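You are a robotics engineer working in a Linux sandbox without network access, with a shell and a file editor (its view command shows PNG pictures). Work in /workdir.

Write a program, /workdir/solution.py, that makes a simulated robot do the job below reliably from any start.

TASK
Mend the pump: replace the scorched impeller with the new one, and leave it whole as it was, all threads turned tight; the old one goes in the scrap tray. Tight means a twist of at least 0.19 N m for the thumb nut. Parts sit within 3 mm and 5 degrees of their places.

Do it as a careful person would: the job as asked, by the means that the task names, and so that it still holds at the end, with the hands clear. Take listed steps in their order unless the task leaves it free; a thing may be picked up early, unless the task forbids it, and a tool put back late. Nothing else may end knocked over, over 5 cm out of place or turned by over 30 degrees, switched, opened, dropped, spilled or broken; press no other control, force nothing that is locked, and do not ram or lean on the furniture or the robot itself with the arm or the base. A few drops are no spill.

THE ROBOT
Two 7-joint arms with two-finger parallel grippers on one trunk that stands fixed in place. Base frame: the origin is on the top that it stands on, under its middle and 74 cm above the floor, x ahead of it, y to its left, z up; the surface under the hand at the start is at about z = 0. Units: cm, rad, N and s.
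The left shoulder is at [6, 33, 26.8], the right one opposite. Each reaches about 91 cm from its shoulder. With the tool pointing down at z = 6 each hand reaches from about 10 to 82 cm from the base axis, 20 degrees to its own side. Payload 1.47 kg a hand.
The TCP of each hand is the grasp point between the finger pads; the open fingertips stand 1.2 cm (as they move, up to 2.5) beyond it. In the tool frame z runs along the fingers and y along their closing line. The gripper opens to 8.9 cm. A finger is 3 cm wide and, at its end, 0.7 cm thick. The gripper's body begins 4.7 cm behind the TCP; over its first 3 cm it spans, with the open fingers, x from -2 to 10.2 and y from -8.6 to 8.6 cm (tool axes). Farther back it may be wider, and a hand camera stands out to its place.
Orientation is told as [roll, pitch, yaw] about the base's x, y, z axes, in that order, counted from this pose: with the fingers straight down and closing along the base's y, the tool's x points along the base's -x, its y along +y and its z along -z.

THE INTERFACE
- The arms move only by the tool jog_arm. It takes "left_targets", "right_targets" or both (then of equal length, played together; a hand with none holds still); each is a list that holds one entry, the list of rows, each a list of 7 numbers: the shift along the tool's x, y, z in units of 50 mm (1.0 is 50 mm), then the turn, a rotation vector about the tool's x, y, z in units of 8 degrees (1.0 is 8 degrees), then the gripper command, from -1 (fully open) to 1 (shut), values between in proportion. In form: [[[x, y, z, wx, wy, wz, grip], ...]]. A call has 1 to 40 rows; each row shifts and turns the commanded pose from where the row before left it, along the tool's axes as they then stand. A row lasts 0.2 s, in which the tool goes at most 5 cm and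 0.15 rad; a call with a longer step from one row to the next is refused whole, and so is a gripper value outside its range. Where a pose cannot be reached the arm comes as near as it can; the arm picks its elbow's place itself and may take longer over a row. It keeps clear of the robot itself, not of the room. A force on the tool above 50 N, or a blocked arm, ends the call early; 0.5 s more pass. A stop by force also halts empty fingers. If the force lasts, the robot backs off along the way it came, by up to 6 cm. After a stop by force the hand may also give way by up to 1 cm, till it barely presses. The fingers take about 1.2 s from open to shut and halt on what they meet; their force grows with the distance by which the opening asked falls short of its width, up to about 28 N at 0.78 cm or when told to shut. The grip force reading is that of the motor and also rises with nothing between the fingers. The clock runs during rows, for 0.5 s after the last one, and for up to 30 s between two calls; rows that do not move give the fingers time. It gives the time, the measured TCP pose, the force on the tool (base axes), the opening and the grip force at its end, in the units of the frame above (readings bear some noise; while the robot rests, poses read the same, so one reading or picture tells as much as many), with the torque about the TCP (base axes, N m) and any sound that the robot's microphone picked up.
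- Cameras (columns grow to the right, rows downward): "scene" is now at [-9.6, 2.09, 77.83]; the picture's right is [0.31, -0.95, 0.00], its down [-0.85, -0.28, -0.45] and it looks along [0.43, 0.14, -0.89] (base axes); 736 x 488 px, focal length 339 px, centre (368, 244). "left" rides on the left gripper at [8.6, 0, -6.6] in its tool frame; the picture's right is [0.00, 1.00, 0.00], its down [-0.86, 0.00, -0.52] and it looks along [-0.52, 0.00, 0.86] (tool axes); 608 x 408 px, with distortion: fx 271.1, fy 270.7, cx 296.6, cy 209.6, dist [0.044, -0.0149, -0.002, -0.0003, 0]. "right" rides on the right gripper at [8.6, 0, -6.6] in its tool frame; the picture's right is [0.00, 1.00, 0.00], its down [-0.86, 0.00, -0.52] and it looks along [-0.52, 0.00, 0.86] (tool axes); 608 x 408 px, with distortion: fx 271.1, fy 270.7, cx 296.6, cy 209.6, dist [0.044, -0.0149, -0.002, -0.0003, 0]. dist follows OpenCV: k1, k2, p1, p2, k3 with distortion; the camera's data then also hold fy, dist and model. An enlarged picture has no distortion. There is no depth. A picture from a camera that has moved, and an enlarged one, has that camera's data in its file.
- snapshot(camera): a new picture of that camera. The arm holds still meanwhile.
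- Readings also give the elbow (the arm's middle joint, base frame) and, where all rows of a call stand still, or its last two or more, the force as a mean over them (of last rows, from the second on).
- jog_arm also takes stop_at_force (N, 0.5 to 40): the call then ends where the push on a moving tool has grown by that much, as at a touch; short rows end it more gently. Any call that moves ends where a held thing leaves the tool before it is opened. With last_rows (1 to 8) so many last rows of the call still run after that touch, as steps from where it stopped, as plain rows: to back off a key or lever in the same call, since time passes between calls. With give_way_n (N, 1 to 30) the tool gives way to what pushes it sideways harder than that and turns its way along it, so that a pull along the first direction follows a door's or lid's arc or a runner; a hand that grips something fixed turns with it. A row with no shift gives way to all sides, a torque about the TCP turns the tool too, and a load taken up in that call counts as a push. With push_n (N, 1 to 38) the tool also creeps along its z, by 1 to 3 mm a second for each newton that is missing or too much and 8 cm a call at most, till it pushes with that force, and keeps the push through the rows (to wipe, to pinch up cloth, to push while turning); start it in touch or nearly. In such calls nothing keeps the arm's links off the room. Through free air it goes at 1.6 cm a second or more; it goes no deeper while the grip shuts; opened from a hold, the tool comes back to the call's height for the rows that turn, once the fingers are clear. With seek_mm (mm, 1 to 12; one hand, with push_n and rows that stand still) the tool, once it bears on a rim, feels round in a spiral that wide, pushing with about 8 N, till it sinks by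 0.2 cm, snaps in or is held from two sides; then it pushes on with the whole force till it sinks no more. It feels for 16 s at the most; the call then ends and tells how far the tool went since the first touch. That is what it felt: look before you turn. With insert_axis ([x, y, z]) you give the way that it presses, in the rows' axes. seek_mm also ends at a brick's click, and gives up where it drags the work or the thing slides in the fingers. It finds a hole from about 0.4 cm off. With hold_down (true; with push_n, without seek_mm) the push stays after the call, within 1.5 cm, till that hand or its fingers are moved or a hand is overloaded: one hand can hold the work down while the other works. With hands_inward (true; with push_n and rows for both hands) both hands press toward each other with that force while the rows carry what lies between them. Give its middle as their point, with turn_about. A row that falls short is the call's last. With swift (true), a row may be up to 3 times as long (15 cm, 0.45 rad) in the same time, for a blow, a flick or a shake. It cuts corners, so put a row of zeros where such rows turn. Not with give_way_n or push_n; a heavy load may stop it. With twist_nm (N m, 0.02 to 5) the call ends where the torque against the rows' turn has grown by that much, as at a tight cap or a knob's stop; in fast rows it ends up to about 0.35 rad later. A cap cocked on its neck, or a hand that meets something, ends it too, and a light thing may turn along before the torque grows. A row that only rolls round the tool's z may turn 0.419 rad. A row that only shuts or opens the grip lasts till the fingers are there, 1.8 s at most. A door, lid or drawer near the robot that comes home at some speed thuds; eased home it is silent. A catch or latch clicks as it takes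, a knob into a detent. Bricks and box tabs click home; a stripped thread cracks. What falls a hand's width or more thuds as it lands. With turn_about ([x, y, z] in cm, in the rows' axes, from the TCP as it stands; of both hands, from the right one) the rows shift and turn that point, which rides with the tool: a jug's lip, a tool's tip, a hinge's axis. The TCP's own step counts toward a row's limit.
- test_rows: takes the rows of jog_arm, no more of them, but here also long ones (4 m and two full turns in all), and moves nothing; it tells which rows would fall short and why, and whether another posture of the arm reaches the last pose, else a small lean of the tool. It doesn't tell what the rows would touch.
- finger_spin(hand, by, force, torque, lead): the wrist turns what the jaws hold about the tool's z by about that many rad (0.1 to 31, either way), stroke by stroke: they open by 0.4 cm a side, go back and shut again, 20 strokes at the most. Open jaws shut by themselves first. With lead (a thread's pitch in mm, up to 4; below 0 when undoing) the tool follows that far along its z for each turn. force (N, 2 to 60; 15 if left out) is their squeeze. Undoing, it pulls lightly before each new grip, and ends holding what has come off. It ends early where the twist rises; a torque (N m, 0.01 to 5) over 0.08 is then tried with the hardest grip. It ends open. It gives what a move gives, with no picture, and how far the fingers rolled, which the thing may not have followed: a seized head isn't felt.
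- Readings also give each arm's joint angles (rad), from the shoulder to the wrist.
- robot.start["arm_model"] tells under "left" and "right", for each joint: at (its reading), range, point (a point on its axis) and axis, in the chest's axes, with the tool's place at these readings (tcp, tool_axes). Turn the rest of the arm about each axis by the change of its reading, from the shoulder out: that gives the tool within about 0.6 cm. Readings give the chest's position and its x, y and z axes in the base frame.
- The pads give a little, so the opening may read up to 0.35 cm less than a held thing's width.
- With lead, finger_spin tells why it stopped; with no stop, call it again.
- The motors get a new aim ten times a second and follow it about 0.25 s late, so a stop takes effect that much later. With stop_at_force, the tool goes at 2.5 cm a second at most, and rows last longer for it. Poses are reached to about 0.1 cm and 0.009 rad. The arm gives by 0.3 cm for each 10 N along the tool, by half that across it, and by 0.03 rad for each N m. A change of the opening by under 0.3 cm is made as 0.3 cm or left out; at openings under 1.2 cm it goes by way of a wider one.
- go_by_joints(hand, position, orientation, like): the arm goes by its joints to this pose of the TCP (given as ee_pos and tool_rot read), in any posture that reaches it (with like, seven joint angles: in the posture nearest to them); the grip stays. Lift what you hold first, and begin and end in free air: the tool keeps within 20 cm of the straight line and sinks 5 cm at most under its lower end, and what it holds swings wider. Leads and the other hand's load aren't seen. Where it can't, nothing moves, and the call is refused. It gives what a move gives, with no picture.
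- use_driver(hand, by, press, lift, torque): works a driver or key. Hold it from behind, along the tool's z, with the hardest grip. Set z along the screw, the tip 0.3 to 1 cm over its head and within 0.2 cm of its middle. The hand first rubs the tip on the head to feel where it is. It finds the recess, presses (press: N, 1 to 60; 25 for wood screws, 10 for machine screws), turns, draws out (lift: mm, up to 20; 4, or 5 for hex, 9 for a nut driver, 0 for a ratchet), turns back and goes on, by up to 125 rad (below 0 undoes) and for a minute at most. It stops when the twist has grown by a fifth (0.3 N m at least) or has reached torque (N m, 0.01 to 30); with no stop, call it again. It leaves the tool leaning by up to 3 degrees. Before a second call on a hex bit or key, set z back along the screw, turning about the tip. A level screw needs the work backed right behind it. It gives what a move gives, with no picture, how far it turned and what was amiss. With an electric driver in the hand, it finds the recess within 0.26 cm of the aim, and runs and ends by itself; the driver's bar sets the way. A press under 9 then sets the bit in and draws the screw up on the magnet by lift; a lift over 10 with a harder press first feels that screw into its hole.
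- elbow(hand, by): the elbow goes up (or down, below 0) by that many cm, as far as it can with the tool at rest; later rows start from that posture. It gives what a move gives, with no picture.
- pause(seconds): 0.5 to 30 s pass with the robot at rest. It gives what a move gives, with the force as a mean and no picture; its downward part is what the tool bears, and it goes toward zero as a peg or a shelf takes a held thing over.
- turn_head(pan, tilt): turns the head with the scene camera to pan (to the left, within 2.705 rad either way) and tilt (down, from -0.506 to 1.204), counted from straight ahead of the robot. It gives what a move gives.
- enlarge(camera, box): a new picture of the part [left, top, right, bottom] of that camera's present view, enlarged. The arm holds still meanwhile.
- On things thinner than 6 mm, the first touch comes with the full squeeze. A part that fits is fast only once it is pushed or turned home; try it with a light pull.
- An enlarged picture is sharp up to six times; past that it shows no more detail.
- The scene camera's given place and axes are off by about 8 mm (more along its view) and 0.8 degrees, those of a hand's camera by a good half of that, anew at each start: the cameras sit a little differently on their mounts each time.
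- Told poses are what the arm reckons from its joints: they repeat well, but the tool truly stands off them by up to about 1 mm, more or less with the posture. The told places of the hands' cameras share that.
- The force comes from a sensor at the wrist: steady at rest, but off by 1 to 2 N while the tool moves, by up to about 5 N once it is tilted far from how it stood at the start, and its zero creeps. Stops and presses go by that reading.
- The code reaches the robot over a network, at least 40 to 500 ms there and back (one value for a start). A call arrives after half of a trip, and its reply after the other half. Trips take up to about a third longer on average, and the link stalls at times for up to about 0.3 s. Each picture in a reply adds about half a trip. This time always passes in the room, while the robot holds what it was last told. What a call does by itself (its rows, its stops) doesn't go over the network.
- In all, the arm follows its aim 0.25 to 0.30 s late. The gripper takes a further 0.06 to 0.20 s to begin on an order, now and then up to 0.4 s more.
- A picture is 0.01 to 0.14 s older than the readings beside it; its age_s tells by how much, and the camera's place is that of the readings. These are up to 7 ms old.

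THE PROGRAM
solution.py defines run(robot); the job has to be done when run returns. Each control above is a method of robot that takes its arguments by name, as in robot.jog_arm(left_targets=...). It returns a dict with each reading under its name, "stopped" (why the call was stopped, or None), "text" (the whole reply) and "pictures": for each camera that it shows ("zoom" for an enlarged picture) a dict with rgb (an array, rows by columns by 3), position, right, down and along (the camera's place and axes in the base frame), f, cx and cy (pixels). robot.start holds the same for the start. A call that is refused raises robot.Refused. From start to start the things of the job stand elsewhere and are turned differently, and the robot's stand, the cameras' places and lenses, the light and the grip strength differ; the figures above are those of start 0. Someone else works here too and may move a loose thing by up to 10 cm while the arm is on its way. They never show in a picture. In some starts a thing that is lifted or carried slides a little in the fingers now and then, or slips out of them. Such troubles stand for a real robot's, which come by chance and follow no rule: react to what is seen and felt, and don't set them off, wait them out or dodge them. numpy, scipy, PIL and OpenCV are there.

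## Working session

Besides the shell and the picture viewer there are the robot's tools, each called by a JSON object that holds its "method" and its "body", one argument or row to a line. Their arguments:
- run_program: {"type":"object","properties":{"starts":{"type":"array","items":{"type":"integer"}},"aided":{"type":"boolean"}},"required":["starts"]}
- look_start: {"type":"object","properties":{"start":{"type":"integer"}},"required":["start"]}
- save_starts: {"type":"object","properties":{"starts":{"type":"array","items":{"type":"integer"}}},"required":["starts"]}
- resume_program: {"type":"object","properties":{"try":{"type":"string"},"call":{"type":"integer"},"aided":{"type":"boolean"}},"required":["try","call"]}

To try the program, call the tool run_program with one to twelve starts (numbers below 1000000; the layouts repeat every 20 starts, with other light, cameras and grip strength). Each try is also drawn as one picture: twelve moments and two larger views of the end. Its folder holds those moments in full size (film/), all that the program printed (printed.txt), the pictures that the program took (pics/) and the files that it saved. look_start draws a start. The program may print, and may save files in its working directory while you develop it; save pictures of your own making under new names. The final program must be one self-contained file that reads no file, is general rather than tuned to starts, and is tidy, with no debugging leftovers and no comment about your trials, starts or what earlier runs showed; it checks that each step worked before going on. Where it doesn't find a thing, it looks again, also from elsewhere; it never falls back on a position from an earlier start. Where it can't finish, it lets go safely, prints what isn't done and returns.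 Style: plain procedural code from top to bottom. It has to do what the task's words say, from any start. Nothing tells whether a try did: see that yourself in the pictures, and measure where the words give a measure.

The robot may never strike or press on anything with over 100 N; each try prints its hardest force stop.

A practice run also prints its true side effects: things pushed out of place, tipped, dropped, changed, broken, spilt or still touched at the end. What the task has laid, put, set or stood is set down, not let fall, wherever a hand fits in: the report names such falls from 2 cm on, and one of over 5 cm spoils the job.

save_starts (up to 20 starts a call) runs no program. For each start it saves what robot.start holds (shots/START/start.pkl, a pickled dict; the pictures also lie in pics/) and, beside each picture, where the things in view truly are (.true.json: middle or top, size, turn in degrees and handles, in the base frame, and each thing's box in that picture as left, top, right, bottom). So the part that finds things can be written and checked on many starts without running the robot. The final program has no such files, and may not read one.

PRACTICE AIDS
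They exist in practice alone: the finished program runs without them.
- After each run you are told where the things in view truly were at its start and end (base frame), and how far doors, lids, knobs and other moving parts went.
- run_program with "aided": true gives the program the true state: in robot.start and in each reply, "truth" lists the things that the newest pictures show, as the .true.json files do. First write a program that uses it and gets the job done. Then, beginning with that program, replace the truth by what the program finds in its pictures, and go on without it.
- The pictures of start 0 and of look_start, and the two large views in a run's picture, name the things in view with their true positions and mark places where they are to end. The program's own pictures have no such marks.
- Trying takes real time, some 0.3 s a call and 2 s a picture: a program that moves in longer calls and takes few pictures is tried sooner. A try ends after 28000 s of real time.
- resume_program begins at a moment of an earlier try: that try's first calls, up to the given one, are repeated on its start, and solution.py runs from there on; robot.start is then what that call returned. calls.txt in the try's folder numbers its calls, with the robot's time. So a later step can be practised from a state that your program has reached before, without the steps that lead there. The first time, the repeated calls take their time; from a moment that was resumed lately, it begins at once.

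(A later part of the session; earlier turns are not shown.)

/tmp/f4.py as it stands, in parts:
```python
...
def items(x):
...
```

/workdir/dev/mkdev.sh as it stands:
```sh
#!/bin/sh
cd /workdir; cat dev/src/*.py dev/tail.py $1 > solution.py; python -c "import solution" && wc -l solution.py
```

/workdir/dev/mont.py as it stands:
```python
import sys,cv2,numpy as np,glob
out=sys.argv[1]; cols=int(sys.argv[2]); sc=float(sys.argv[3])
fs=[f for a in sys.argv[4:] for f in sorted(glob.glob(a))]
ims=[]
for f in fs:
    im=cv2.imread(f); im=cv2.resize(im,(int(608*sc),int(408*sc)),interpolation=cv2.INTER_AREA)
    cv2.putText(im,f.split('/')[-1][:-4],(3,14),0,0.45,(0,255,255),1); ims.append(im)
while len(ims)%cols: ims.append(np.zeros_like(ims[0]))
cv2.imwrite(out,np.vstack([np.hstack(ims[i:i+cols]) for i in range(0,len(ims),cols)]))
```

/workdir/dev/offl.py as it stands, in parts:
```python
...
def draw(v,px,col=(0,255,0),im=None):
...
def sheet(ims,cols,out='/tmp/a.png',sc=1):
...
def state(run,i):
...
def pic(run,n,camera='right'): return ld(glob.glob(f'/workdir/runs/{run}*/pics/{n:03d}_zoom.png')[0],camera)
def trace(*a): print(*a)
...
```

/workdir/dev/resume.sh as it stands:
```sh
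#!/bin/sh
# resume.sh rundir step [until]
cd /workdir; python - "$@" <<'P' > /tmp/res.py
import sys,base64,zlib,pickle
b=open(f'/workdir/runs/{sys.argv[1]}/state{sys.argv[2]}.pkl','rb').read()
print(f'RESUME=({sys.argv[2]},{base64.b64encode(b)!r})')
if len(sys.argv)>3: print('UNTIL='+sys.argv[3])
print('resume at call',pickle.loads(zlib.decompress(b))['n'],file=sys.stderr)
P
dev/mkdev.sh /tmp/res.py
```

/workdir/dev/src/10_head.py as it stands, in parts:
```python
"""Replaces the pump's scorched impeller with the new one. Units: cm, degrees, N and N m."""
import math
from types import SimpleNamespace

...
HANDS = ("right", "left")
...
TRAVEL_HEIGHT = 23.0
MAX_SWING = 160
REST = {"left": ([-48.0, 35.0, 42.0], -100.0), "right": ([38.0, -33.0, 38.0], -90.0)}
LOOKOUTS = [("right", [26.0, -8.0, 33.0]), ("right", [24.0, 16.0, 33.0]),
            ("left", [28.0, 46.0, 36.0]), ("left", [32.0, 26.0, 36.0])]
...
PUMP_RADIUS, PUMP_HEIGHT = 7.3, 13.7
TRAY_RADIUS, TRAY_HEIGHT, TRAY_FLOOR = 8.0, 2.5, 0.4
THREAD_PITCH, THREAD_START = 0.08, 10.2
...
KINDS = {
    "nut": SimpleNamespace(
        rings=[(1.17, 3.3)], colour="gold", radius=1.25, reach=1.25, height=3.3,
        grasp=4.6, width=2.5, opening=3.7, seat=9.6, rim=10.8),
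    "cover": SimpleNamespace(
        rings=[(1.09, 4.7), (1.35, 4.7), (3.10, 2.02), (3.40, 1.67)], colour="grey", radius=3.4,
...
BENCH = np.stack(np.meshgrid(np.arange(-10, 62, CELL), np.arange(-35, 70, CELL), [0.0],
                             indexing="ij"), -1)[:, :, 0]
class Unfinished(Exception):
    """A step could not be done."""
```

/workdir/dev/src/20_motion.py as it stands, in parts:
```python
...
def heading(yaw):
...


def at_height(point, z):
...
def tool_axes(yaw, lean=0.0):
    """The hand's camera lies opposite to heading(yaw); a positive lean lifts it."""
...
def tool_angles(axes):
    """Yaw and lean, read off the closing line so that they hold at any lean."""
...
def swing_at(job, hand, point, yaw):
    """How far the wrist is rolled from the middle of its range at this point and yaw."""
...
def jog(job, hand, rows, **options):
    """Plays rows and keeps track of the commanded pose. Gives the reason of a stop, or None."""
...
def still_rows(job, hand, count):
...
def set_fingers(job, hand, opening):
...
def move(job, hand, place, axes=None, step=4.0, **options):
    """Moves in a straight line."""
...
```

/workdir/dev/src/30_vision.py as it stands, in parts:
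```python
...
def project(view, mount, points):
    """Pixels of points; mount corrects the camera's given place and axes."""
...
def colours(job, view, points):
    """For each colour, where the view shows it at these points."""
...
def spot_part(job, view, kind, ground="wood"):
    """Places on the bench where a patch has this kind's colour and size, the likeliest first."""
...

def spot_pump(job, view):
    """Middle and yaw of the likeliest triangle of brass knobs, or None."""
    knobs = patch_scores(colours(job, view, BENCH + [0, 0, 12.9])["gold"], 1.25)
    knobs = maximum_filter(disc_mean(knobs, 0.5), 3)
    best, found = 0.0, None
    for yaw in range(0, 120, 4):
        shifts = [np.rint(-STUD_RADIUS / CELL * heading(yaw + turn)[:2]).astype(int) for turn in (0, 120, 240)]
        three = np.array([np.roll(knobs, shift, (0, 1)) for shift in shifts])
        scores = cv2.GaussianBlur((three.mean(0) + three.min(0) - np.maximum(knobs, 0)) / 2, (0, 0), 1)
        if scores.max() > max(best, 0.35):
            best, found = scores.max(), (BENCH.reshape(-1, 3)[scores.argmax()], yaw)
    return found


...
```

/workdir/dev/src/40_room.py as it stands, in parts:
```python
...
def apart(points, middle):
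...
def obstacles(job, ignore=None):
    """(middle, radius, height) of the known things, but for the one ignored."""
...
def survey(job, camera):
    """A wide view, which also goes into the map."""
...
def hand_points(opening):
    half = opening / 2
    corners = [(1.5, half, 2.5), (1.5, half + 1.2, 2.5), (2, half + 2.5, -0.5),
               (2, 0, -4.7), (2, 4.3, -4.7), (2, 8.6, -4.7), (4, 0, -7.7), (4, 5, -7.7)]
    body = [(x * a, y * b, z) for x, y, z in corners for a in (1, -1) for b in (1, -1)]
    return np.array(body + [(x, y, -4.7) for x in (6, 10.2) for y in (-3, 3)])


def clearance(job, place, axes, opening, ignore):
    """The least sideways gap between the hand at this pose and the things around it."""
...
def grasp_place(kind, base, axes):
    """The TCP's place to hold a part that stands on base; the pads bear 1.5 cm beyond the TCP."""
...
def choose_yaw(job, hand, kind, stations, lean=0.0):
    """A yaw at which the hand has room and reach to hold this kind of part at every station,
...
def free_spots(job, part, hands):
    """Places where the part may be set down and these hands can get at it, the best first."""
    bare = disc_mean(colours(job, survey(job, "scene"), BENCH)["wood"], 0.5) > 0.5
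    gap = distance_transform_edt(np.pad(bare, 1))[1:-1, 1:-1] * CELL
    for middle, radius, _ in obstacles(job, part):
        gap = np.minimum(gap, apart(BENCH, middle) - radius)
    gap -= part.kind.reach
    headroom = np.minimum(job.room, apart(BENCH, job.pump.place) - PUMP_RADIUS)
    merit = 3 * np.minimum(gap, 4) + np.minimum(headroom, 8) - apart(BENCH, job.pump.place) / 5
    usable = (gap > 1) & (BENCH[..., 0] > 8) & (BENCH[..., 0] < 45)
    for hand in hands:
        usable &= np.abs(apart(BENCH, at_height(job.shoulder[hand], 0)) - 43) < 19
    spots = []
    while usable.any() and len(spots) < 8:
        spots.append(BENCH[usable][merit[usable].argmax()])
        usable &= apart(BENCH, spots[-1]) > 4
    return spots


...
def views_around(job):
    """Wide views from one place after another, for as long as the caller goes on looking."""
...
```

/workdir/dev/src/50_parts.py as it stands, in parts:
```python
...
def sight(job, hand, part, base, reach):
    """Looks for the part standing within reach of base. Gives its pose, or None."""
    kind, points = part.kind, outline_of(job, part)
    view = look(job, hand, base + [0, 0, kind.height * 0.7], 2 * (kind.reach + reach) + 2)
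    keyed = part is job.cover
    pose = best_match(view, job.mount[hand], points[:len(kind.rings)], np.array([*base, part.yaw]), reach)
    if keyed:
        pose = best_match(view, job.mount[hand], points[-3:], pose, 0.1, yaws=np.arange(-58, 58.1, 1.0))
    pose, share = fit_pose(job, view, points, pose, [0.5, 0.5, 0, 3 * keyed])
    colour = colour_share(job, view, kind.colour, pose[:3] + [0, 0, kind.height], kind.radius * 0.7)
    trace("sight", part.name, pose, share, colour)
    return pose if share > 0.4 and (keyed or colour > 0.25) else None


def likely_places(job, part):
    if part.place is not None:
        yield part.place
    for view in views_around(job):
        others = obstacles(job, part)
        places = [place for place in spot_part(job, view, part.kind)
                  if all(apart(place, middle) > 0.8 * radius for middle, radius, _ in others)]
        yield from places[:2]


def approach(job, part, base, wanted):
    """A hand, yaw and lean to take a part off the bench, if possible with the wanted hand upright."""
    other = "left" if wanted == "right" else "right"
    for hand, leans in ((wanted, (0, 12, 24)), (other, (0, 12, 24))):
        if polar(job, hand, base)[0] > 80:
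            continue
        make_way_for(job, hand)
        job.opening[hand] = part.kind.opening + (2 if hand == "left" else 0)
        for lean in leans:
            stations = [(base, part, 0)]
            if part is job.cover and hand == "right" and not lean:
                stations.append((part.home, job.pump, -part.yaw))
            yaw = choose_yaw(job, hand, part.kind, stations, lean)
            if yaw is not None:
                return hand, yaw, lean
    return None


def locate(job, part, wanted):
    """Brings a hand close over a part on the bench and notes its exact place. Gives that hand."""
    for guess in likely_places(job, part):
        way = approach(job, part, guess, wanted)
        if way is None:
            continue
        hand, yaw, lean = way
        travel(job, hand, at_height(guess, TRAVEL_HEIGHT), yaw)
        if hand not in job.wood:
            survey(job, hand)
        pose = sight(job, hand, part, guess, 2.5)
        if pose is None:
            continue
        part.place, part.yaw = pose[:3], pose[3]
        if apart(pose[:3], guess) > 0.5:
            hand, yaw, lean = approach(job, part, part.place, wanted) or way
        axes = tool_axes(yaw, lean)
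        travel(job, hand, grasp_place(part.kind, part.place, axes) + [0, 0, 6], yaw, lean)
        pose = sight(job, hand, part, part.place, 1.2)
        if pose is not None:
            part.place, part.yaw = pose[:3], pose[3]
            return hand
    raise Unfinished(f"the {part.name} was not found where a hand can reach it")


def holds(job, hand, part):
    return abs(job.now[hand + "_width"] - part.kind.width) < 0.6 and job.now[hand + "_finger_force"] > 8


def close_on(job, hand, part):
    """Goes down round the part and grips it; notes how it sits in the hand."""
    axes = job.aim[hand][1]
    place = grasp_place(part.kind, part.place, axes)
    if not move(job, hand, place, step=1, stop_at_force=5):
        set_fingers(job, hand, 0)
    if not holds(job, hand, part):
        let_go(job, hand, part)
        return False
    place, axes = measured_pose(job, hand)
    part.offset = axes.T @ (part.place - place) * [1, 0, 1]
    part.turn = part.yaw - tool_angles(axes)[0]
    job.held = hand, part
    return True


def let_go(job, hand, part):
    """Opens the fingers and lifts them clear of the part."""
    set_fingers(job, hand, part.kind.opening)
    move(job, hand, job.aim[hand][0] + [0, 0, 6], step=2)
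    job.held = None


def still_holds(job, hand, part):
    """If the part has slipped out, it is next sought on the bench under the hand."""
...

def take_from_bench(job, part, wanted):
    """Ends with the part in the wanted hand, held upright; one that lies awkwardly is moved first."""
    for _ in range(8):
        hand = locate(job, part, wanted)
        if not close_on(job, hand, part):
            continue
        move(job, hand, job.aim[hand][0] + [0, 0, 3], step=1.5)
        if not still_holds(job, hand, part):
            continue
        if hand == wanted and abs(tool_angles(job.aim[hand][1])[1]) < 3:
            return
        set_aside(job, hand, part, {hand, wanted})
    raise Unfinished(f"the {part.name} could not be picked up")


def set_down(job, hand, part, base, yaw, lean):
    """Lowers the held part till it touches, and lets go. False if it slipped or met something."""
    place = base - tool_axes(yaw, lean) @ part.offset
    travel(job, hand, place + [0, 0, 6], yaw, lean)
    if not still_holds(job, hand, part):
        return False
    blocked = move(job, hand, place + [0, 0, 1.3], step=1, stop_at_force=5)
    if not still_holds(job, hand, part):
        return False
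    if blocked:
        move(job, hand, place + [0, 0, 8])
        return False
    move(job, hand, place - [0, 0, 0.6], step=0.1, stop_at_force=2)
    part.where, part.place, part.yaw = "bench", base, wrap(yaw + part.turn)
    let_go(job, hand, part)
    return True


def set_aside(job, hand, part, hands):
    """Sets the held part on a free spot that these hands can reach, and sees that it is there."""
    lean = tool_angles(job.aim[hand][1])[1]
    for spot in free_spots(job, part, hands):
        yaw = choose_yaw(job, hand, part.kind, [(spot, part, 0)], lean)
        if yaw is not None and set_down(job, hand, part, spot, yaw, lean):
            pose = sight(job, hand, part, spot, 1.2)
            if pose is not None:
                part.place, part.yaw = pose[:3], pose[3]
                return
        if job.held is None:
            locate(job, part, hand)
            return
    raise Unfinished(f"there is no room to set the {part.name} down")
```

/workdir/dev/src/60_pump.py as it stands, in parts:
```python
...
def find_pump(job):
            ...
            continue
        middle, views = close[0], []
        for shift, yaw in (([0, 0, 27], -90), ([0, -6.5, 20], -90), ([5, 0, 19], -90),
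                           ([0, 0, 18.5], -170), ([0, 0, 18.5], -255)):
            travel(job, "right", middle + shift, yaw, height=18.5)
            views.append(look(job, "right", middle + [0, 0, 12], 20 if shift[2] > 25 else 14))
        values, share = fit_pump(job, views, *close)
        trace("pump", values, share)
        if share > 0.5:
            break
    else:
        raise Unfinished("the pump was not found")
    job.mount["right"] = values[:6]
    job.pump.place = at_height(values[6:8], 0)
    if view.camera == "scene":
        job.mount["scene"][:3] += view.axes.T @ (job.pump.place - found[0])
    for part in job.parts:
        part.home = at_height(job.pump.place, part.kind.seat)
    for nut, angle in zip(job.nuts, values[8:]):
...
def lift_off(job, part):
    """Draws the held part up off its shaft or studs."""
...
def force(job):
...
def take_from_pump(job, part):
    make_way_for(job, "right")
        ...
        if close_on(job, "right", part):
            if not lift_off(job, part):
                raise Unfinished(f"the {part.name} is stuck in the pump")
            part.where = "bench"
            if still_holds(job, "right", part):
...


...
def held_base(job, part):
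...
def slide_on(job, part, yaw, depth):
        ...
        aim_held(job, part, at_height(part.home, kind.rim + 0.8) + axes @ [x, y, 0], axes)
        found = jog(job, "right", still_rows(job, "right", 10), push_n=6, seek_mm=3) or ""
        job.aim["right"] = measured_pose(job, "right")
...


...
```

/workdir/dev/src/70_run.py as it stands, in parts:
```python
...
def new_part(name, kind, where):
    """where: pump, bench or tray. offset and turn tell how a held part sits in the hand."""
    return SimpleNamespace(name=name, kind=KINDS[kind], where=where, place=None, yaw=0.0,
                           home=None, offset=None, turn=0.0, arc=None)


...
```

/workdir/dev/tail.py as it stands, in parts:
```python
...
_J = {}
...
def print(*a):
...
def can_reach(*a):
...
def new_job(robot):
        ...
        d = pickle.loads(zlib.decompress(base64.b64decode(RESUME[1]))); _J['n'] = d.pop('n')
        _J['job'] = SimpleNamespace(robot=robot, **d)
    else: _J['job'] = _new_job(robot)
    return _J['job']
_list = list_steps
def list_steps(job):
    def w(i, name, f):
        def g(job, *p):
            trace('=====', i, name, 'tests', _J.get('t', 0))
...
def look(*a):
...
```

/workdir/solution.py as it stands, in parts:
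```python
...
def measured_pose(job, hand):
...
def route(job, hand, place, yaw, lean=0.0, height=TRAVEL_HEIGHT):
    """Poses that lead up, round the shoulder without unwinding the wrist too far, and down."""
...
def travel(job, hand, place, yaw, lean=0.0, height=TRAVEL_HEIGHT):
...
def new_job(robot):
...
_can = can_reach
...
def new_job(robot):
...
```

```bash
cd /workdir; cat runs/026_start124/log.txt
```

```text
[286 464s] ===== 7 fit the new impeller tests 0
[291 478s] sight new impeller [23.83  3.7   0.   -0.  ] 0.9 1.0
[294 480s] sight new impeller [23.77  3.73  0.   -0.  ] 0.88 1.0
[300 489s] hold new impeller [-0.04 -0.06  0.03] 0.0 0.83
[303 513s] slide new impeller (0, 0) [-0.11 -0.01 -0.02] [-2.7  8.8  1.8] 
[307 519s] hold new impeller [-0.02 -0.04 -0.05] -0.0 0.82
[309 529s] slide new impeller (0.25, 0) [-0.15  0.    0.02] [ 0.2 -0.4  0.4] : it sank and bears 
[313 532s] sight new impeller [23.56 22.91  6.55 -0.  ] 0.76 0.99
[313 532s] ===== 8 fit the thrust bush tests 3
[316 535s] sight thrust bush [ 10.77  11.91  -0.   -33.83] 0.92 0.94
[318 537s] sight thrust bush [ 10.63  11.88  -0.   -33.83] 0.96 0.93
[324 545s] hold thrust bush [-0.09 -0.08  0.07] 0.0 0.67
[327 555s] slide thrust bush (0, 0) [-0.07 -0.06 -0.07] [-0.5  1.   0.2] : it sank and bears 
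[331 559s] sight thrust bush [23.55 22.88 10.28 -0.  ] 0.6 0.72
[331 559s] ===== 9 fit the cover tests 5
[335 562s] sight cover [ 36.58  -5.27  -0.   -30.14] 0.93 0.58
[337 564s] sight cover [ 36.57  -5.31  -0.   -30.18] 0.9 0.43
[342 573s] hold cover [-0.01 -0.05  0.04] 0.31 0.74
[344 584s] slide cover (0, 0) [ 0.04 -0.07 -0.12] [-0.3  1.2 -1.9] : it sank and bears 
[348 587s] sight cover [23.6  22.84  9.    0.22] 0.77 0.62
[348 587s] ===== 10 run the first thumb nut down tests 7
[351 591s] sight first thumb nut [ 31.73   9.82   0.   158.  ] 0.77 1.0
[353 593s] sight first thumb nut [ 31.71   9.93   0.   158.  ] 0.67 1.0
[358 602s] hold first thumb nut [-0.01 -0.03 -0.01] 0.0 0.85
[360 622s] slide first thumb nut (0, 0) [-0.11  0.02 -0.02] [ 1.5 -3.   7.3] 
[364 626s] hold first thumb nut [ 0.02 -0.   -0.07] -0.0 0.88
[367 635s] slide first thumb nut (0.25, 0) [-0.13  0.01  0.03] [0.1 0.  0.2] : it sank and bears 
[369 638s] stroke 0.55 [-1.8  4.1 -0.8] [0.22, -0.01, 0.02] None
[372 646s] stroke 0.5 [-1.9  3.1  0.1] [-0.03, 0.07, 0.01] None
[375 654s] stroke 0.45 [-1.5  2.6 -0.1] [0.03, 0.1, 0.01] None
[378 662s] stroke 0.4 [-1.7  3.7  0. ] [0.11, 0.18, 0.02] None
[381 670s] stroke 0.36 [-1.   6.   0.2] [0.16, 0.17, 0.02] None
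[384 678s] stroke 0.31 [-1.7  4.7  0.1] [0.15, 0.03, 0.01] None
[387 686s] stroke 0.26 [-1.5  3.9  0.1] [-0.05, 0.04, 0.02] None
[390 693s] stroke 0.21 [-1.3  4.7  0.1] [0.17, 0.0, 0.02] None
[393 701s] stroke 0.16 [-2.1  2.7  0. ] [-0.04, 0.13, 0.01] None
[396 708s] stroke 0.12 [-1.9 -0.7  0.2] [0.04, -0.05, -0.22] stopped in row 10 (right hand): the torque grew by
[401 716s] twists [0.1  0.1  0.12]
[404 718s] sight first thumb nut [21.31 27.66  9.6   0.  ] 0.79 1.0
[404 718s] ===== 11 run the second thumb nut down tests 8
[407 723s] sight second thumb nut [ 16.33   9.41  -0.   -47.98] 0.79 1.0
[409 725s] sight second thumb nut [ 16.39   9.36   0.   -47.98] 0.67 1.0
[414 733s] hold second thumb nut [ 0.   -0.11  0.04] -0.0 0.79
[416 740s] slide second thumb nut (0, 0) [ 0.01 -0.1  -0.01] [0.1 0.7 0.1] : it sank and bears 
[418 745s] stroke 0.53 [0.7 0.2 0.4] [-0.06, 0.13, 0.02] None
[421 755s] stroke 0.46 [0.4 1.9 0. ] [0.02, 0.06, -0.03] None
[424 766s] stroke 0.39 [-0.4  0.6  0. ] [-0.04, 0.08, 0.03] None
[427 775s] stroke 0.32 [0.2 1.9 0.2] [0.0, 0.07, -0.03] None
[430 786s] stroke 0.24 [ 0.5  1.8 -2.1] [-0.03, 0.07, -0.03] None
[433 798s] stroke 0.17 [ 0.1  1.8 -0.2] [-0.02, 0.07, -0.03] None
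[436 807s] stroke 0.12 [-1.4  0.7  0.2] [-0.07, 0.2, -0.12] stopped in row 13 (right hand): the torque grew by
[439 813s] twists [0.16]
[442 815s] sight second thumb nut [20.56 18.67  9.6   0.  ] 0.77 1.0
[442 815s] ===== 12 run the third thumb nut down tests 9
[445 817s] sight third thumb nut [  9.19  18.15  -0.   -31.24] 0.79 1.0
[447 819s] sight third thumb nut [  9.15  18.12  -0.   -31.24] 0.69 1.0
[454 828s] sight third thumb nut [  7.22  17.21  -0.   -31.24] 0.0 0.0
[510 858s] TEXT right hand out of reach, approached as far as the arm can: row 27 (row 27: the arm would meet the other arm; short by 1.0 cm and 0.087 rad)
[511 858s] sight third thumb nut [  5.76  24.    -0.   -31.24] 0.31 0.57
[515 871s] sight third thumb nut [ 20.62  52.43   0.   -31.24] 0.4 0.99
[523 888s] sight third thumb nut [ 23.52  31.47   0.   -31.24] 0.15 0.0
[527 901s] sight third thumb nut [ 20.75  52.18   0.   -31.24] 0.31 0.99
[579 929s] TEXT right hand out of reach, approached as far as the arm can: row 24 (row 24: the arm is stretched; short by 1.0 cm and 0.0 rad)
[580 929s] sight third thumb nut [ 20.61  34.36   0.   -31.24] 0.0 0.0
[589 958s] sight third thumb nut [ 21.59   7.43   0.   -31.24] 0.0 0.0
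[593 970s] sight third thumb nut [ 20.91  52.58   0.   -31.24] 0.44 0.97
[595 972s] sight third thumb nut [ 21.21  52.07   0.   -31.24] 0.29 0.97
[604 992s] sight third thumb nut [ 23.76  39.5    0.   -31.24] 0.35 1.0
[613 1016s] sight third thumb nut [ 18.91  14.83  -0.   -31.24] 0.1 0.0
[624 1050s] sight third thumb nut [ 20.93  52.51   0.   -31.24] 0.44 0.97
[626 1052s] sight third thumb nut [ 21.17  52.08   0.   -31.24] 0.38 0.97
[665 1061s] PRINT Stopped: the third thumb nut was not found where a hand can reach it. Not done: run the third thumb nut down; tighten the first thumb nut; tighten the second thumb nut; tighten the third thumb nut; check the closed pump.
```

```bash
cd /workdir; sed -n 445,462p runs/026_start124/calls.txt; ls runs/026_start124/pics/*.png | sed -n 20,40p | xargs -n1 basename | tr '\n' ' '; python dev/mont.py /tmp/a.png 3 0.8 $(ls runs/026_start124/pics/*.png | sed -n 24,32p)
```

```text
445 817.2 s enlarge
446 819.1 s jog_arm
447 819.2 s enlarge
448 822.2 s jog_arm
449 823.8 s jog_arm
450 825.2 s jog_arm
451 826.4 s jog_arm
452 826.5 s test_rows
453 828.3 s jog_arm
454 828.4 s enlarge
455 828.5 s enlarge
456 828.7 s test_rows
457 828.8 s test_rows
458 828.8 s test_rows
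459 828.9 s test_rows
460 829.0 s test_rows
461 829.0 s test_rows
462 829.1 s test_rows
459_zoom.png 461_zoom.png 467_zoom.png 497_zoom.png 500_zoom.png 502_zoom.png 509_zoom.png 510_zoom.png 546_zoom.png 550_zoom.png 567_zoom.png 571_zoom.png 576_zoom.png 579_zoom.png 583_zoom.png 587_zoom.png 637_zoom.png 641_zoom.png 647_zoom.png 651_zoom.png 653_zoom.png 
```

View /tmp/a.png

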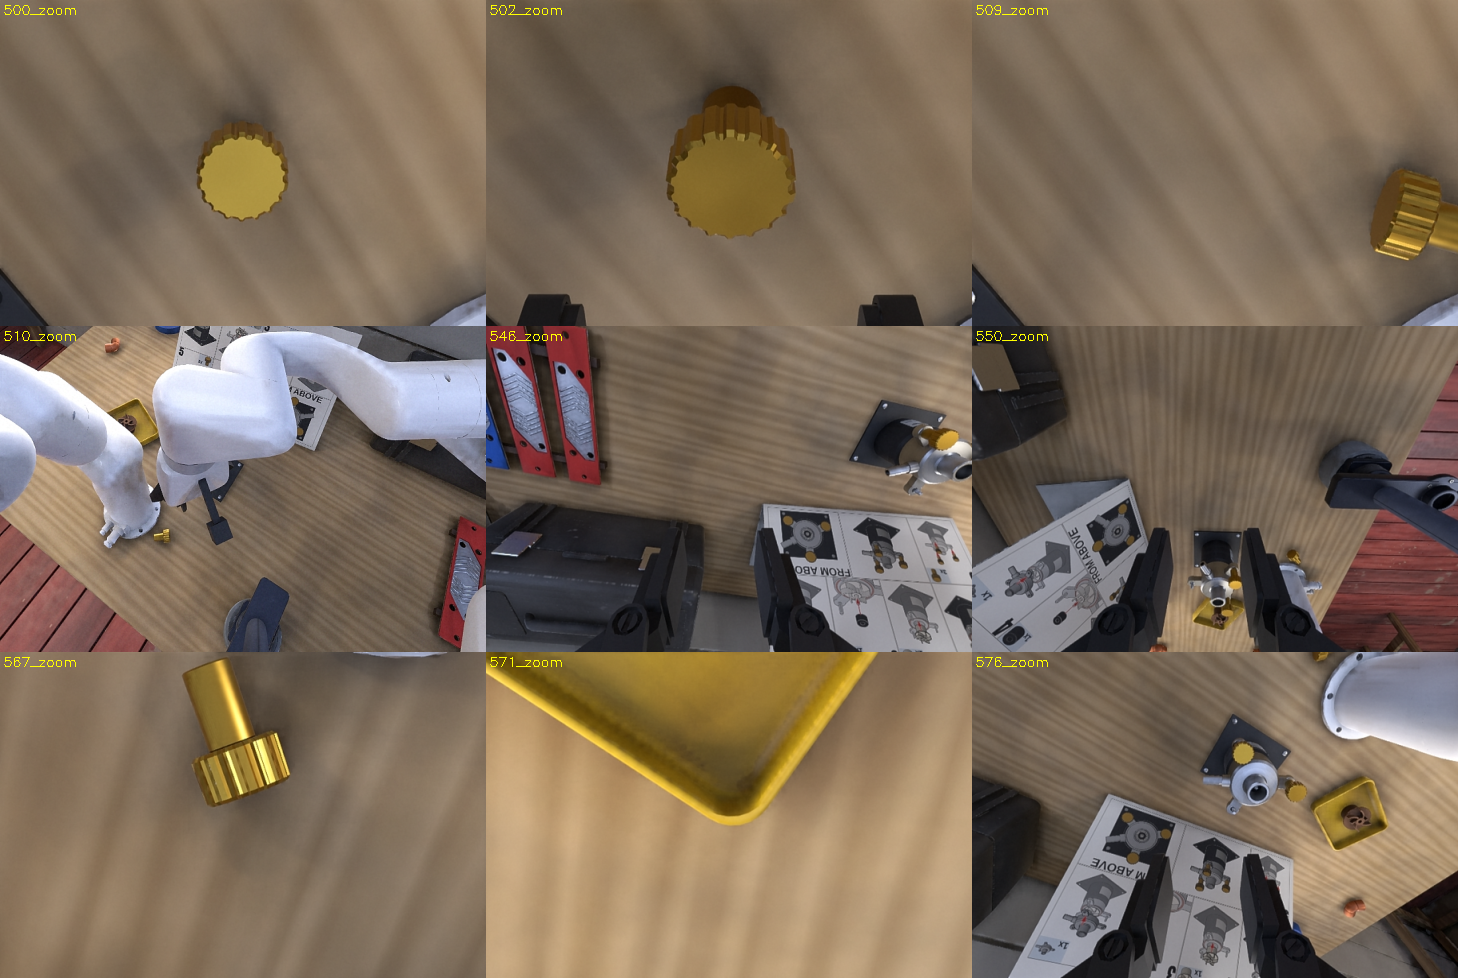

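```bash
cd /workdir; python - <<'P'
p='dev/src/30_vision.py'; s=open(p).read()
a=s.index('def spot_pump')
s=s[:a]+'''def spot_lying_nut(job, view, near):
    """The middle of the knob and the heading of the shank of a nut on its side, or None."""
    plane = at_height(near, KINDS["nut"].radius) + 0.4 * (BENCH[:100, :100] - BENCH[50, 50])
    patches, count = label(binary_fill_holes(binary_closing(colours(job, view, plane)["gold"], iterations=3)))
    for index in range(1, count + 1):
        points = plane[patches == index]
        if 450 < len(points) < 950:
            spread = (points - points.mean(0))[:, :2]
            (narrow, long), axes = np.linalg.eigh(np.cov(spread.T))
            shank = axes[:, 1] * np.sign(((spread @ axes[:, 1]) ** 3).mean())
            trace("lying", len(points), long / narrow, ((spread @ shank) ** 3).mean())
            if 1.7 < long / narrow < 3.5:
                return points.mean(0) - 0.7 * at_height(shank, 0), math.degrees(math.atan2(*shank[::-1]))
    return None


'''+s[a:]
open(p,'w').write(s)
P
cat > /tmp/h.py <<'P'
exec(open('/workdir/dev/offl.py').read())
job=state('026_start124',12)
ims=[]
for n,near in ((567,(5.5,24,0)),(509,(6.5,21,0)),(550,(5,23,0)),(576,(5,23,0)),(500,(9,18,0)),(502,(9,18,0))):
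    v=pic('026_start124',n)
    r=spot_lying_nut(job,v,np.array(near,float)); print(n,r)
    im=v.rgb.astype(np.uint8)
    if r: im=draw(v,project(v,job.mount['right'],np.array([r[0]+t*heading(r[1]) for t in np.arange(-0.7,2.61,0.1)]+[r[0]+t*heading(r[1]+90) for t in np.arange(-1.25,1.26,0.1)])))
    ims.append(im)
sheet(ims,3,sc=0.8)
P
python /tmp/h.py
```

```text
lying 621 2.4456268768122453 0.37503582634045524
567 (array([ 5.36, 22.81,  1.25]), 131.24744738004742)
lying 572 1.225529575419325 0.016732156419611104
509 None
550 None
576 None
lying 626 1.2442423194548011 0.01702219753010296
500 None
lying 835 1.8625281321082021 0.1253991776928451
502 (array([10.02, 19.4 ,  1.25]), -124.4643768577848)
```

View /tmp/a.png

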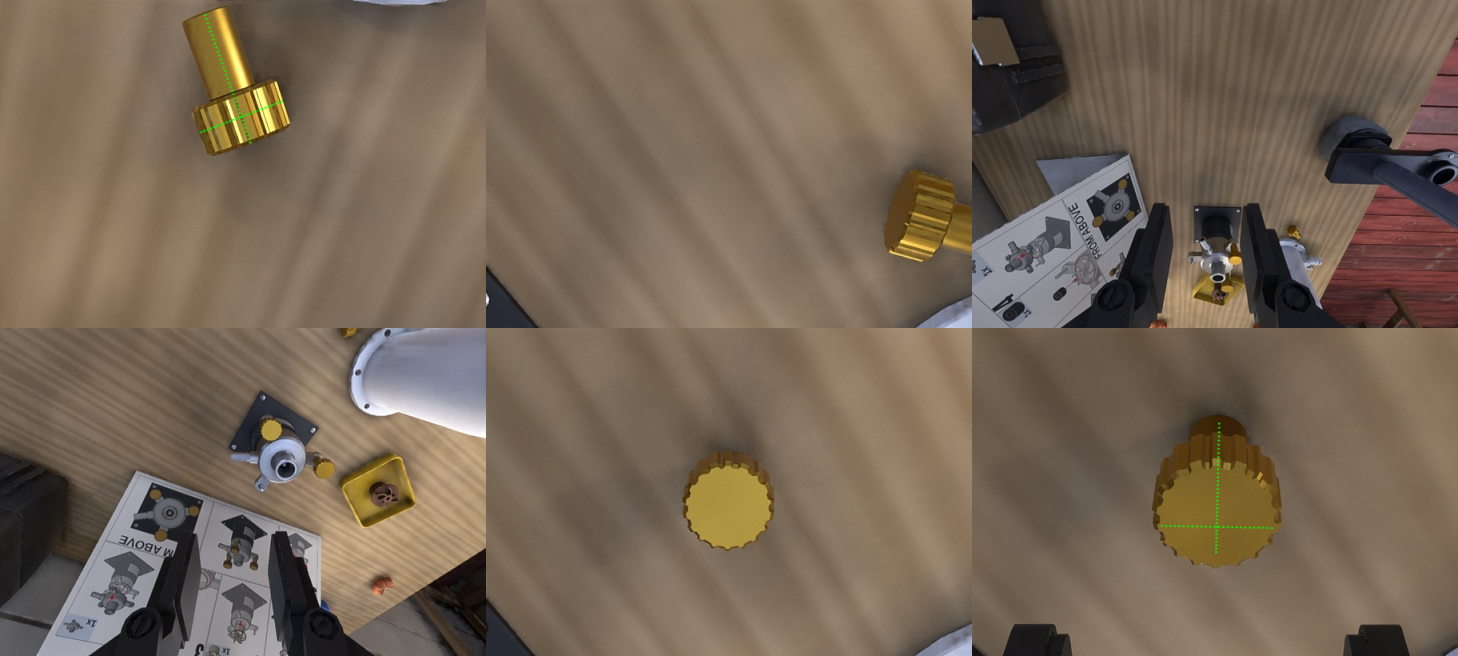

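```bash
cd /workdir; cat > /tmp/x.py <<'P'

def run(robot):
    job = new_job(robot)
    job.now.update(robot.start)
    job.aim['right'] = measured_pose(job,'right')
    travel(job,'right',[25,0,25],-120)
    for lean,z in ((-25,3.1),(65,3.5),(55,3.5)):
        trace('lean',lean)
        for r in (24,30,36,42,48,54,60,66):
            p=at_height(job.shoulder['right'],z)+r*heading(60)
            trace(r,' '.join(str(s) for s in range(-150,151,30) if _can(job,'right',route(job,'right',p,s+60-180,lean))))
P
dev/resume.sh 026_start124 12; cat /tmp/x.py >> solution.py
```

```text
1240 solution.pyresume at call 442
```

{"method": "resume_program", "body": {
  "try": "026_start124",
  "call": 442
}}

```text
start 124: the program ran to its end; ended at 839 s after 265 calls; force stops 0; side effects: none; picture: runs/027_start124/film.png
truly, at the start (base frame, cm): new impeller middle [23.8, 3.8, 1.8], turned 110.0 degrees; pump cover middle [24.6, 22.5, 11.4], turned -90.0 degrees; thumb nut middle [28.7, 23.0, 11.3], turned -90.0 degrees; thumb nut middle [21.3, 27.7, 11.3], turned -90.0 degrees; thumb nut middle [20.5, 18.7, 11.3], turned -90.0 degrees; pump leaflet middle [48.8, 25.9, 13.3], turned -84.0 degrees; scrap tray middle [22.1, 46.8, 1.3], turned -115.0 degrees; copper elbow middle [41.5, 70.0, 1.4], turned 130.0 degrees; tool box lid middle [60.4, -26.0, 16.7], turned to -0.0 degrees (shut 0.0, open 105.0); masking tape middle [61.0, 62.0, 1.3], turned -65.0 degrees
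truly, at the end (base frame, cm): pump cover middle [24.6, 22.5, 11.4], turned -90.0 degrees; thumb nut middle [9.1, 18.2, 1.7], turned 1.0 degrees; thumb nut middle [21.3, 27.7, 11.3], turned -55.0 degrees; thumb nut middle [20.5, 18.7, 11.3], turned -18.0 degrees; scorched impeller middle [21.5, 47.1, 2.2], turned 66.0 degrees; scrap top [22.1, 46.8, 0.4], turned -115.0 degrees; pump leaflet middle [48.8, 25.9, 13.3], turned -84.0 degrees; chiller plate middle [30.5, -31.4, 1.5], turned 0.0 degrees; tool box lid middle [60.4, -26.0, 16.7], turned to -0.0 degrees (shut 0.0, open 105.0)
truly, parts that move: tool box lid turns from 0 (shut) to 105 (open) degrees: -0 at the start, -0 to -0 on the way, -0 at the end
```

```bash
cd /workdir; cat runs/027_start124/log.txt
```

```text
[443 821s] lean -25
[443 821s] 24 -90 -60 -30 0 30 60 90 120
[443 821s] 30 -120 -90 -60 -30 0 30 60 90 120 150
[443 821s] 36 -150 -120 -90 -60 -30 0 30 60 90 120 150
[443 821s] 42 -150 -120 -90 -60 -30 0 30 60 90 120 150
[443 821s] 48 -150 -120 -90 -60 -30 0 30 60 90 120 150
[443 821s] 54 -150 -120 -90 -60 -30 0 30 60 90 120 150
[443 821s] 60 -150 -120 -90 -60 60 90 120 150
[443 821s] 66 -150 -120 -90 90 120 150
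[443 821s] lean 65
[443 821s] 24 -150 -120 -60 90 120 150
[443 821s] 30 -150 -120 -60 60 90 120 150
[443 821s] 36 -150 -120 -90 60 90 120 150
[443 821s] 42 -150 -120 -90 -60 -30 30 60 90 120 150
[443 821s] 48 -150 -120 -90 -60 -30 30 60 90 120 150
[443 821s] 54 -120 -60 -30 0 30 60 90 120
[443 821s] 60 -60 -30 0 30 60 90
[443 821s] 66 -90 -60 -30 0 30 60 90
[443 821s] lean 55
[443 821s] 24 -150 -120 -60 90 120 150
[443 821s] 30 -150 -120 -90 -60 60 90 120 150
[443 821s] 36 -150 -120 -90 -30 60 90 120 150
[443 821s] 42 -150 -120 -90 -60 -30 0 30 60 90 120 150
[443 821s] 48 -150 -120 -90 -60 -30 0 30 60 90 120 150
[443 821s] 54 -120 -90 -60 -30 0 30 60 90 120
[443 821s] 60 -90 -60 -30 0 30 60 90
[443 821s] 66 -90 -60 -30 0 30 60 90
```

```bash
cd /workdir; python - <<'P'
p='dev/src/30_vision.py'; s=open(p).read()
s=s.replace("if 1.7 < long / narrow < 3.5:","if 1.9 < long / narrow < 3.5:")
open(p,'w').write(s)

p='dev/src/10_head.py'; s=open(p).read()
s=s.replace("import math\n","import itertools\nimport math\n")
s=s.replace("MAX_SWING = 160\n","MAX_SWING = 160\nTIPPING_LEAN = -25\n")
s=s.replace("TRAY_RADIUS, TRAY_HEIGHT, TRAY_FLOOR = 8.0,","TRAY_RADIUS, TRAY_HEIGHT, TRAY_FLOOR = 8.5,")
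open(p,'w').write(s)

p='dev/src/40_room.py'; s=open(p).read()
s=s.replace("(2, 8.6, -4.7), (4, 0, -7.7), (4, 5, -7.7)]","(2, 8.6, -4.7), (4, 0, -7.7), (4, 5, -7.7),\n               (3.5, 3.5, -14), (3.5, 3.5, -21)]")
s=s.replace("merit = 3 * np.minimum(gap, 4) + np.minimum(headroom, 8) - apart(BENCH, job.pump.place) / 5",
 "merit = 2 * np.minimum(gap, 6) + np.minimum(headroom, 13) - apart(BENCH, job.pump.place) / 8")
open(p,'w').write(s)

p='dev/src/50_parts.py'; s=open(p).read()
s=s.replace("return pose if share > 0.4 and","return pose if share > 0.5 and")
a=s.index('def likely_places'); b=s.index('def approach')
s=s[:a]+'''def likely_places(job, part):
    """Where the part was last, then where views from ever farther off show something like it."""
    last = job.pump.place if part.place is None else part.place
    if part.place is not None:
        yield last
    nearby = (survey(job, hand) for hand in HANDS if apart(job.aim[hand][0], last) < 10)
    for view in itertools.chain(nearby, views_around(job)):
        places = [place for place in spot_part(job, view, part.kind)
                  if apart(place, job.pump.place) > 5.5
                  and all(apart(place, middle) > radius for middle, radius, _ in obstacles(job, part)[1:])]
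        yield from sorted(places, key=lambda place: apart(place, last) > 12)[:2]


'''+s[b:]
s=s.replace('''        pose = sight(job, hand, part, guess, 2.5)
        if pose is None:
            continue
''','''        pose = sight(job, hand, part, guess, 2.5)
        part.lies = False
        if pose is None and any(part is nut for nut in job.nuts):
            found = spot_lying_nut(job, look(job, hand, guess, 12), guess)
            if found is not None:
                part.place, part.yaw, part.lies = *found, True
                return hand
        if pose is None:
            continue
''')
s=s.replace('''    return abs(job.now[hand + "_width"] - part.kind.width) < 0.6 and job.now[hand + "_finger_force"] > 8''',
'''    return -0.6 < job.now[hand + "_width"] - part.kind.width < 1.0 and job.now[hand + "_finger_force"] > 8''')
a=s.index('def close_on'); b=s.index('def let_go')
s=s[:a]+'''def close_on(job, hand, part, place=None):
    """Goes down round the part and grips it; notes how it sits in the hand."""
    if place is None:
        place = grasp_place(part.kind, part.place, job.aim[hand][1])
    if not move(job, hand, place, step=1, stop_at_force=5):
        set_fingers(job, hand, 0)
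    if not holds(job, hand, part):
        let_go(job, hand, part)
        return False
    place, axes = measured_pose(job, hand)
    part.offset = axes.T @ (part.place - place) * [1, 0, 1]
    part.turn = part.yaw - tool_angles(axes)[0]
    job.held = hand, part
    return True


'''+s[b:]
s=s.replace('''    set_fingers(job, hand, part.kind.opening)
    move(job, hand, job.aim[hand][0] + [0, 0, 6], step=2)''','''    set_fingers(job, hand, part.kind.opening + part.lies)
    move(job, hand, job.aim[hand][0] + [0, 0, 6], step=2)''')
a=s.index('def take_from_bench'); b=s.index('def set_down')
s=s[:a]+'''def stand_up(job, hand, nut):
    """Takes a lying nut with the hand leaning one way and sets it down with the hand leaning the
    other. One that lies awkwardly for that is laid on a free spot instead."""
    knob, shank = nut.place, nut.yaw
    job.opening[hand] = nut.kind.opening + 1.3
    for turn, lean in itertools.product((0, 180, 90, -90), (TIPPING_LEAN, 0, 25, 45)):
        axes = tool_axes(shank + turn, lean)
        height = 0.25 - 2.5 * axes[2, 2] + 1.5 * abs(axes[2, 0])
        place = knob + (0.95 if turn % 180 else 0.2) * heading(shank) + (height - knob[2]) / axes[2, 2] * axes[:, 2]
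        if (abs(swing_at(job, hand, place, shank + turn)) <= MAX_SWING
                and clearance(job, place, axes, job.opening[hand], nut) > -1.5
                and can_reach(job, hand, route(job, hand, place, shank + turn, lean))):
            break
    else:
        raise Unfinished(f"the {nut.name} lies where the hand has no room to take it")
    trace("stand up", knob, shank, turn, lean)
    tipping = (turn, lean) == (0, TIPPING_LEAN)
    nut.place = knob + 2.6 * heading(shank) if tipping else at_height(knob, 0)
    travel(job, hand, place + [0, 0, 5], shank + turn, lean)
    if close_on(job, hand, nut, place):
        move(job, hand, job.aim[hand][0] + [0, 0, 3], step=1.5)
        if still_holds(job, hand, nut):
            set_aside(job, hand, nut, [hand], lean + 90 * tipping, -turn)


def take_from_bench(job, part, wanted):
    """Ends with the part in the wanted hand, held upright; one that lies awkwardly is moved first."""
    for _ in range(8):
        hand = locate(job, part, wanted)
        if part.lies:
            stand_up(job, hand, part)
        elif close_on(job, hand, part):
            move(job, hand, job.aim[hand][0] + [0, 0, 3], step=1.5)
            if not still_holds(job, hand, part):
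                continue
            if hand == wanted and abs(tool_angles(job.aim[hand][1])[1]) < 3:
                return
            set_aside(job, hand, part, {hand, wanted})
    raise Unfinished(f"the {part.name} could not be picked up")


'''+s[b:]
a=s.index('def set_aside')
s=s[:a]+'''def set_aside(job, hand, part, hands, lean=None, next_turn=0):
    """Sets the held part on a free spot that these hands can reach, and sees that it is there.
    next_turn: by how much the hand will be turned when it takes the part again."""
    if lean is None:
        lean = tool_angles(job.aim[hand][1])[1]
    for spot in free_spots(job, part, hands):
        yaw = choose_yaw(job, hand, part.kind, [(spot, part, turn) for turn in {0, next_turn}], lean)
        if yaw is not None and set_down(job, hand, part, spot, yaw, lean):
            pose = None if part.lies else sight(job, hand, part, spot, 1.2)
            if pose is not None:
                part.place, part.yaw = pose[:3], pose[3]
                return
        if job.held is None:
            locate(job, part, hand)
            return
    raise Unfinished(f"there is no room to set the {part.name} down")


'''
open(p,'w').write(s)

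p='dev/src/70_run.py'; s=open(p).read()
s=s.replace("home=None, offset=None, turn=0.0, arc=None)","lies=False, home=None, offset=None, turn=0.0, arc=None)")
open(p,'w').write(s)

p='dev/src/60_pump.py'; s=open(p).read()
s=s.replace('''    if share > 0.5:
        part.offset, part.turn = axes.T @ (pose[:3] - place), pose[3] - yaw
''','''    if share > 0.5:
        part.offset = part.offset + axes.T @ (pose[:3] - base) * [keyed, 0, 1]
        part.turn = pose[3] - yaw
''')
a=s.index('        found = jog(job, "right", still_rows(job, "right", 10)'); b=s.index('        if not lift_off(job, part):\n            raise Unfinished(f"the {part.name} is stuck in the pump")\n    return False')
s=s[:a]+'''        move(job, "right", job.aim["right"][0] - [0, 0, kind.rim + 1.3 - depth], step=0.1, stop_at_force=3)
        slack = 0.25
        trace("down", part.name, (x, y), at_height(held_base(job, part) - part.home, held_base(job, part)[2] - depth), force(job))
        if holds(job, "right", part) and held_base(job, part)[2] > depth + slack:
            if "it sank" in (jog(job, "right", still_rows(job, "right", 10), push_n=6, seek_mm=3) or ""):
                slack = 0.5
            job.aim["right"] = measured_pose(job, "right")
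            trace("seek", slack, at_height(held_base(job, part) - part.home, held_base(job, part)[2] - depth), force(job))
        base = held_base(job, part)
        if holds(job, "right", part) and base[2] < depth + slack and apart(base, part.home) < 0.5:
            return True
'''+s[b:]
open(p,'w').write(s)

p='dev/tail.py'; s=open(p).read()
s=s.replace("        _J['job'] = SimpleNamespace(robot=robot, **d)\n","""        _J['job'] = SimpleNamespace(robot=robot, **d)
        for part in d['parts']:
            part.kind = next(k for k in KINDS.values() if k.colour == part.kind.colour and k.seat == part.kind.seat)
            for k, v in vars(new_part('', 'nut', '')).items():
                if not hasattr(part, k): setattr(part, k, v)
        d['tray'].kind.reach = TRAY_RADIUS
""")
open(p,'w').write(s)
P
dev/resume.sh 026_start124 12
```

```text
1291 solution.pyresume at call 442
```

{"method": "resume_program", "body": {
  "try": "026_start124",
  "call": 442
}}

```text
start 124: the program ran to its end; ended at 1101 s after 584 calls; force stops 2, the hardest at 61 N; side effects: wp nut1 is still touched; picture: runs/028_start124/film.png
truly, at the start (base frame, cm): new impeller middle [23.8, 3.8, 1.8], turned 110.0 degrees; pump cover middle [24.6, 22.5, 11.4], turned -90.0 degrees; thumb nut middle [28.7, 23.0, 11.3], turned -90.0 degrees; thumb nut middle [21.3, 27.7, 11.3], turned -90.0 degrees; thumb nut middle [20.5, 18.7, 11.3], turned -90.0 degrees; pump leaflet middle [48.8, 25.9, 13.3], turned -84.0 degrees; scrap tray middle [22.1, 46.8, 1.3], turned -115.0 degrees; copper elbow middle [41.5, 70.0, 1.4], turned 130.0 degrees; tool box lid middle [60.4, -26.0, 16.7], turned to -0.0 degrees (shut 0.0, open 105.0); masking tape middle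 [61.0, 62.0, 1.3], turned -65.0 degrees
truly, at the end (base frame, cm): pump cover middle [24.6, 22.5, 11.4], turned -90.0 degrees; thumb nut middle [24.1, 20.8, 13.4], turned 176.0 degrees; thumb nut middle [21.3, 27.7, 11.3], turned -55.0 degrees; thumb nut middle [20.5, 18.7, 11.3], turned -18.0 degrees; scorched impeller middle [21.5, 47.1, 2.2], turned 66.0 degrees; scrap top [22.1, 46.8, 0.4], turned -115.0 degrees; pump leaflet middle [48.8, 25.9, 13.3], turned -84.0 degrees; scrap tray middle [22.1, 46.8, 1.3], turned -115.0 degrees
truly, parts that move: tool box lid turns from 0 (shut) to 105 (open) degrees: -0 at the start, -0 to -0 on the way, -0 at the end
Stopped: there is no room to set the third thumb nut down. Not done: run the third thumb nut down; tighten the first thumb nut; tighten the second thumb nut; ti
The hands could not be cleared: there is no room to set the third thumb nut down.
```

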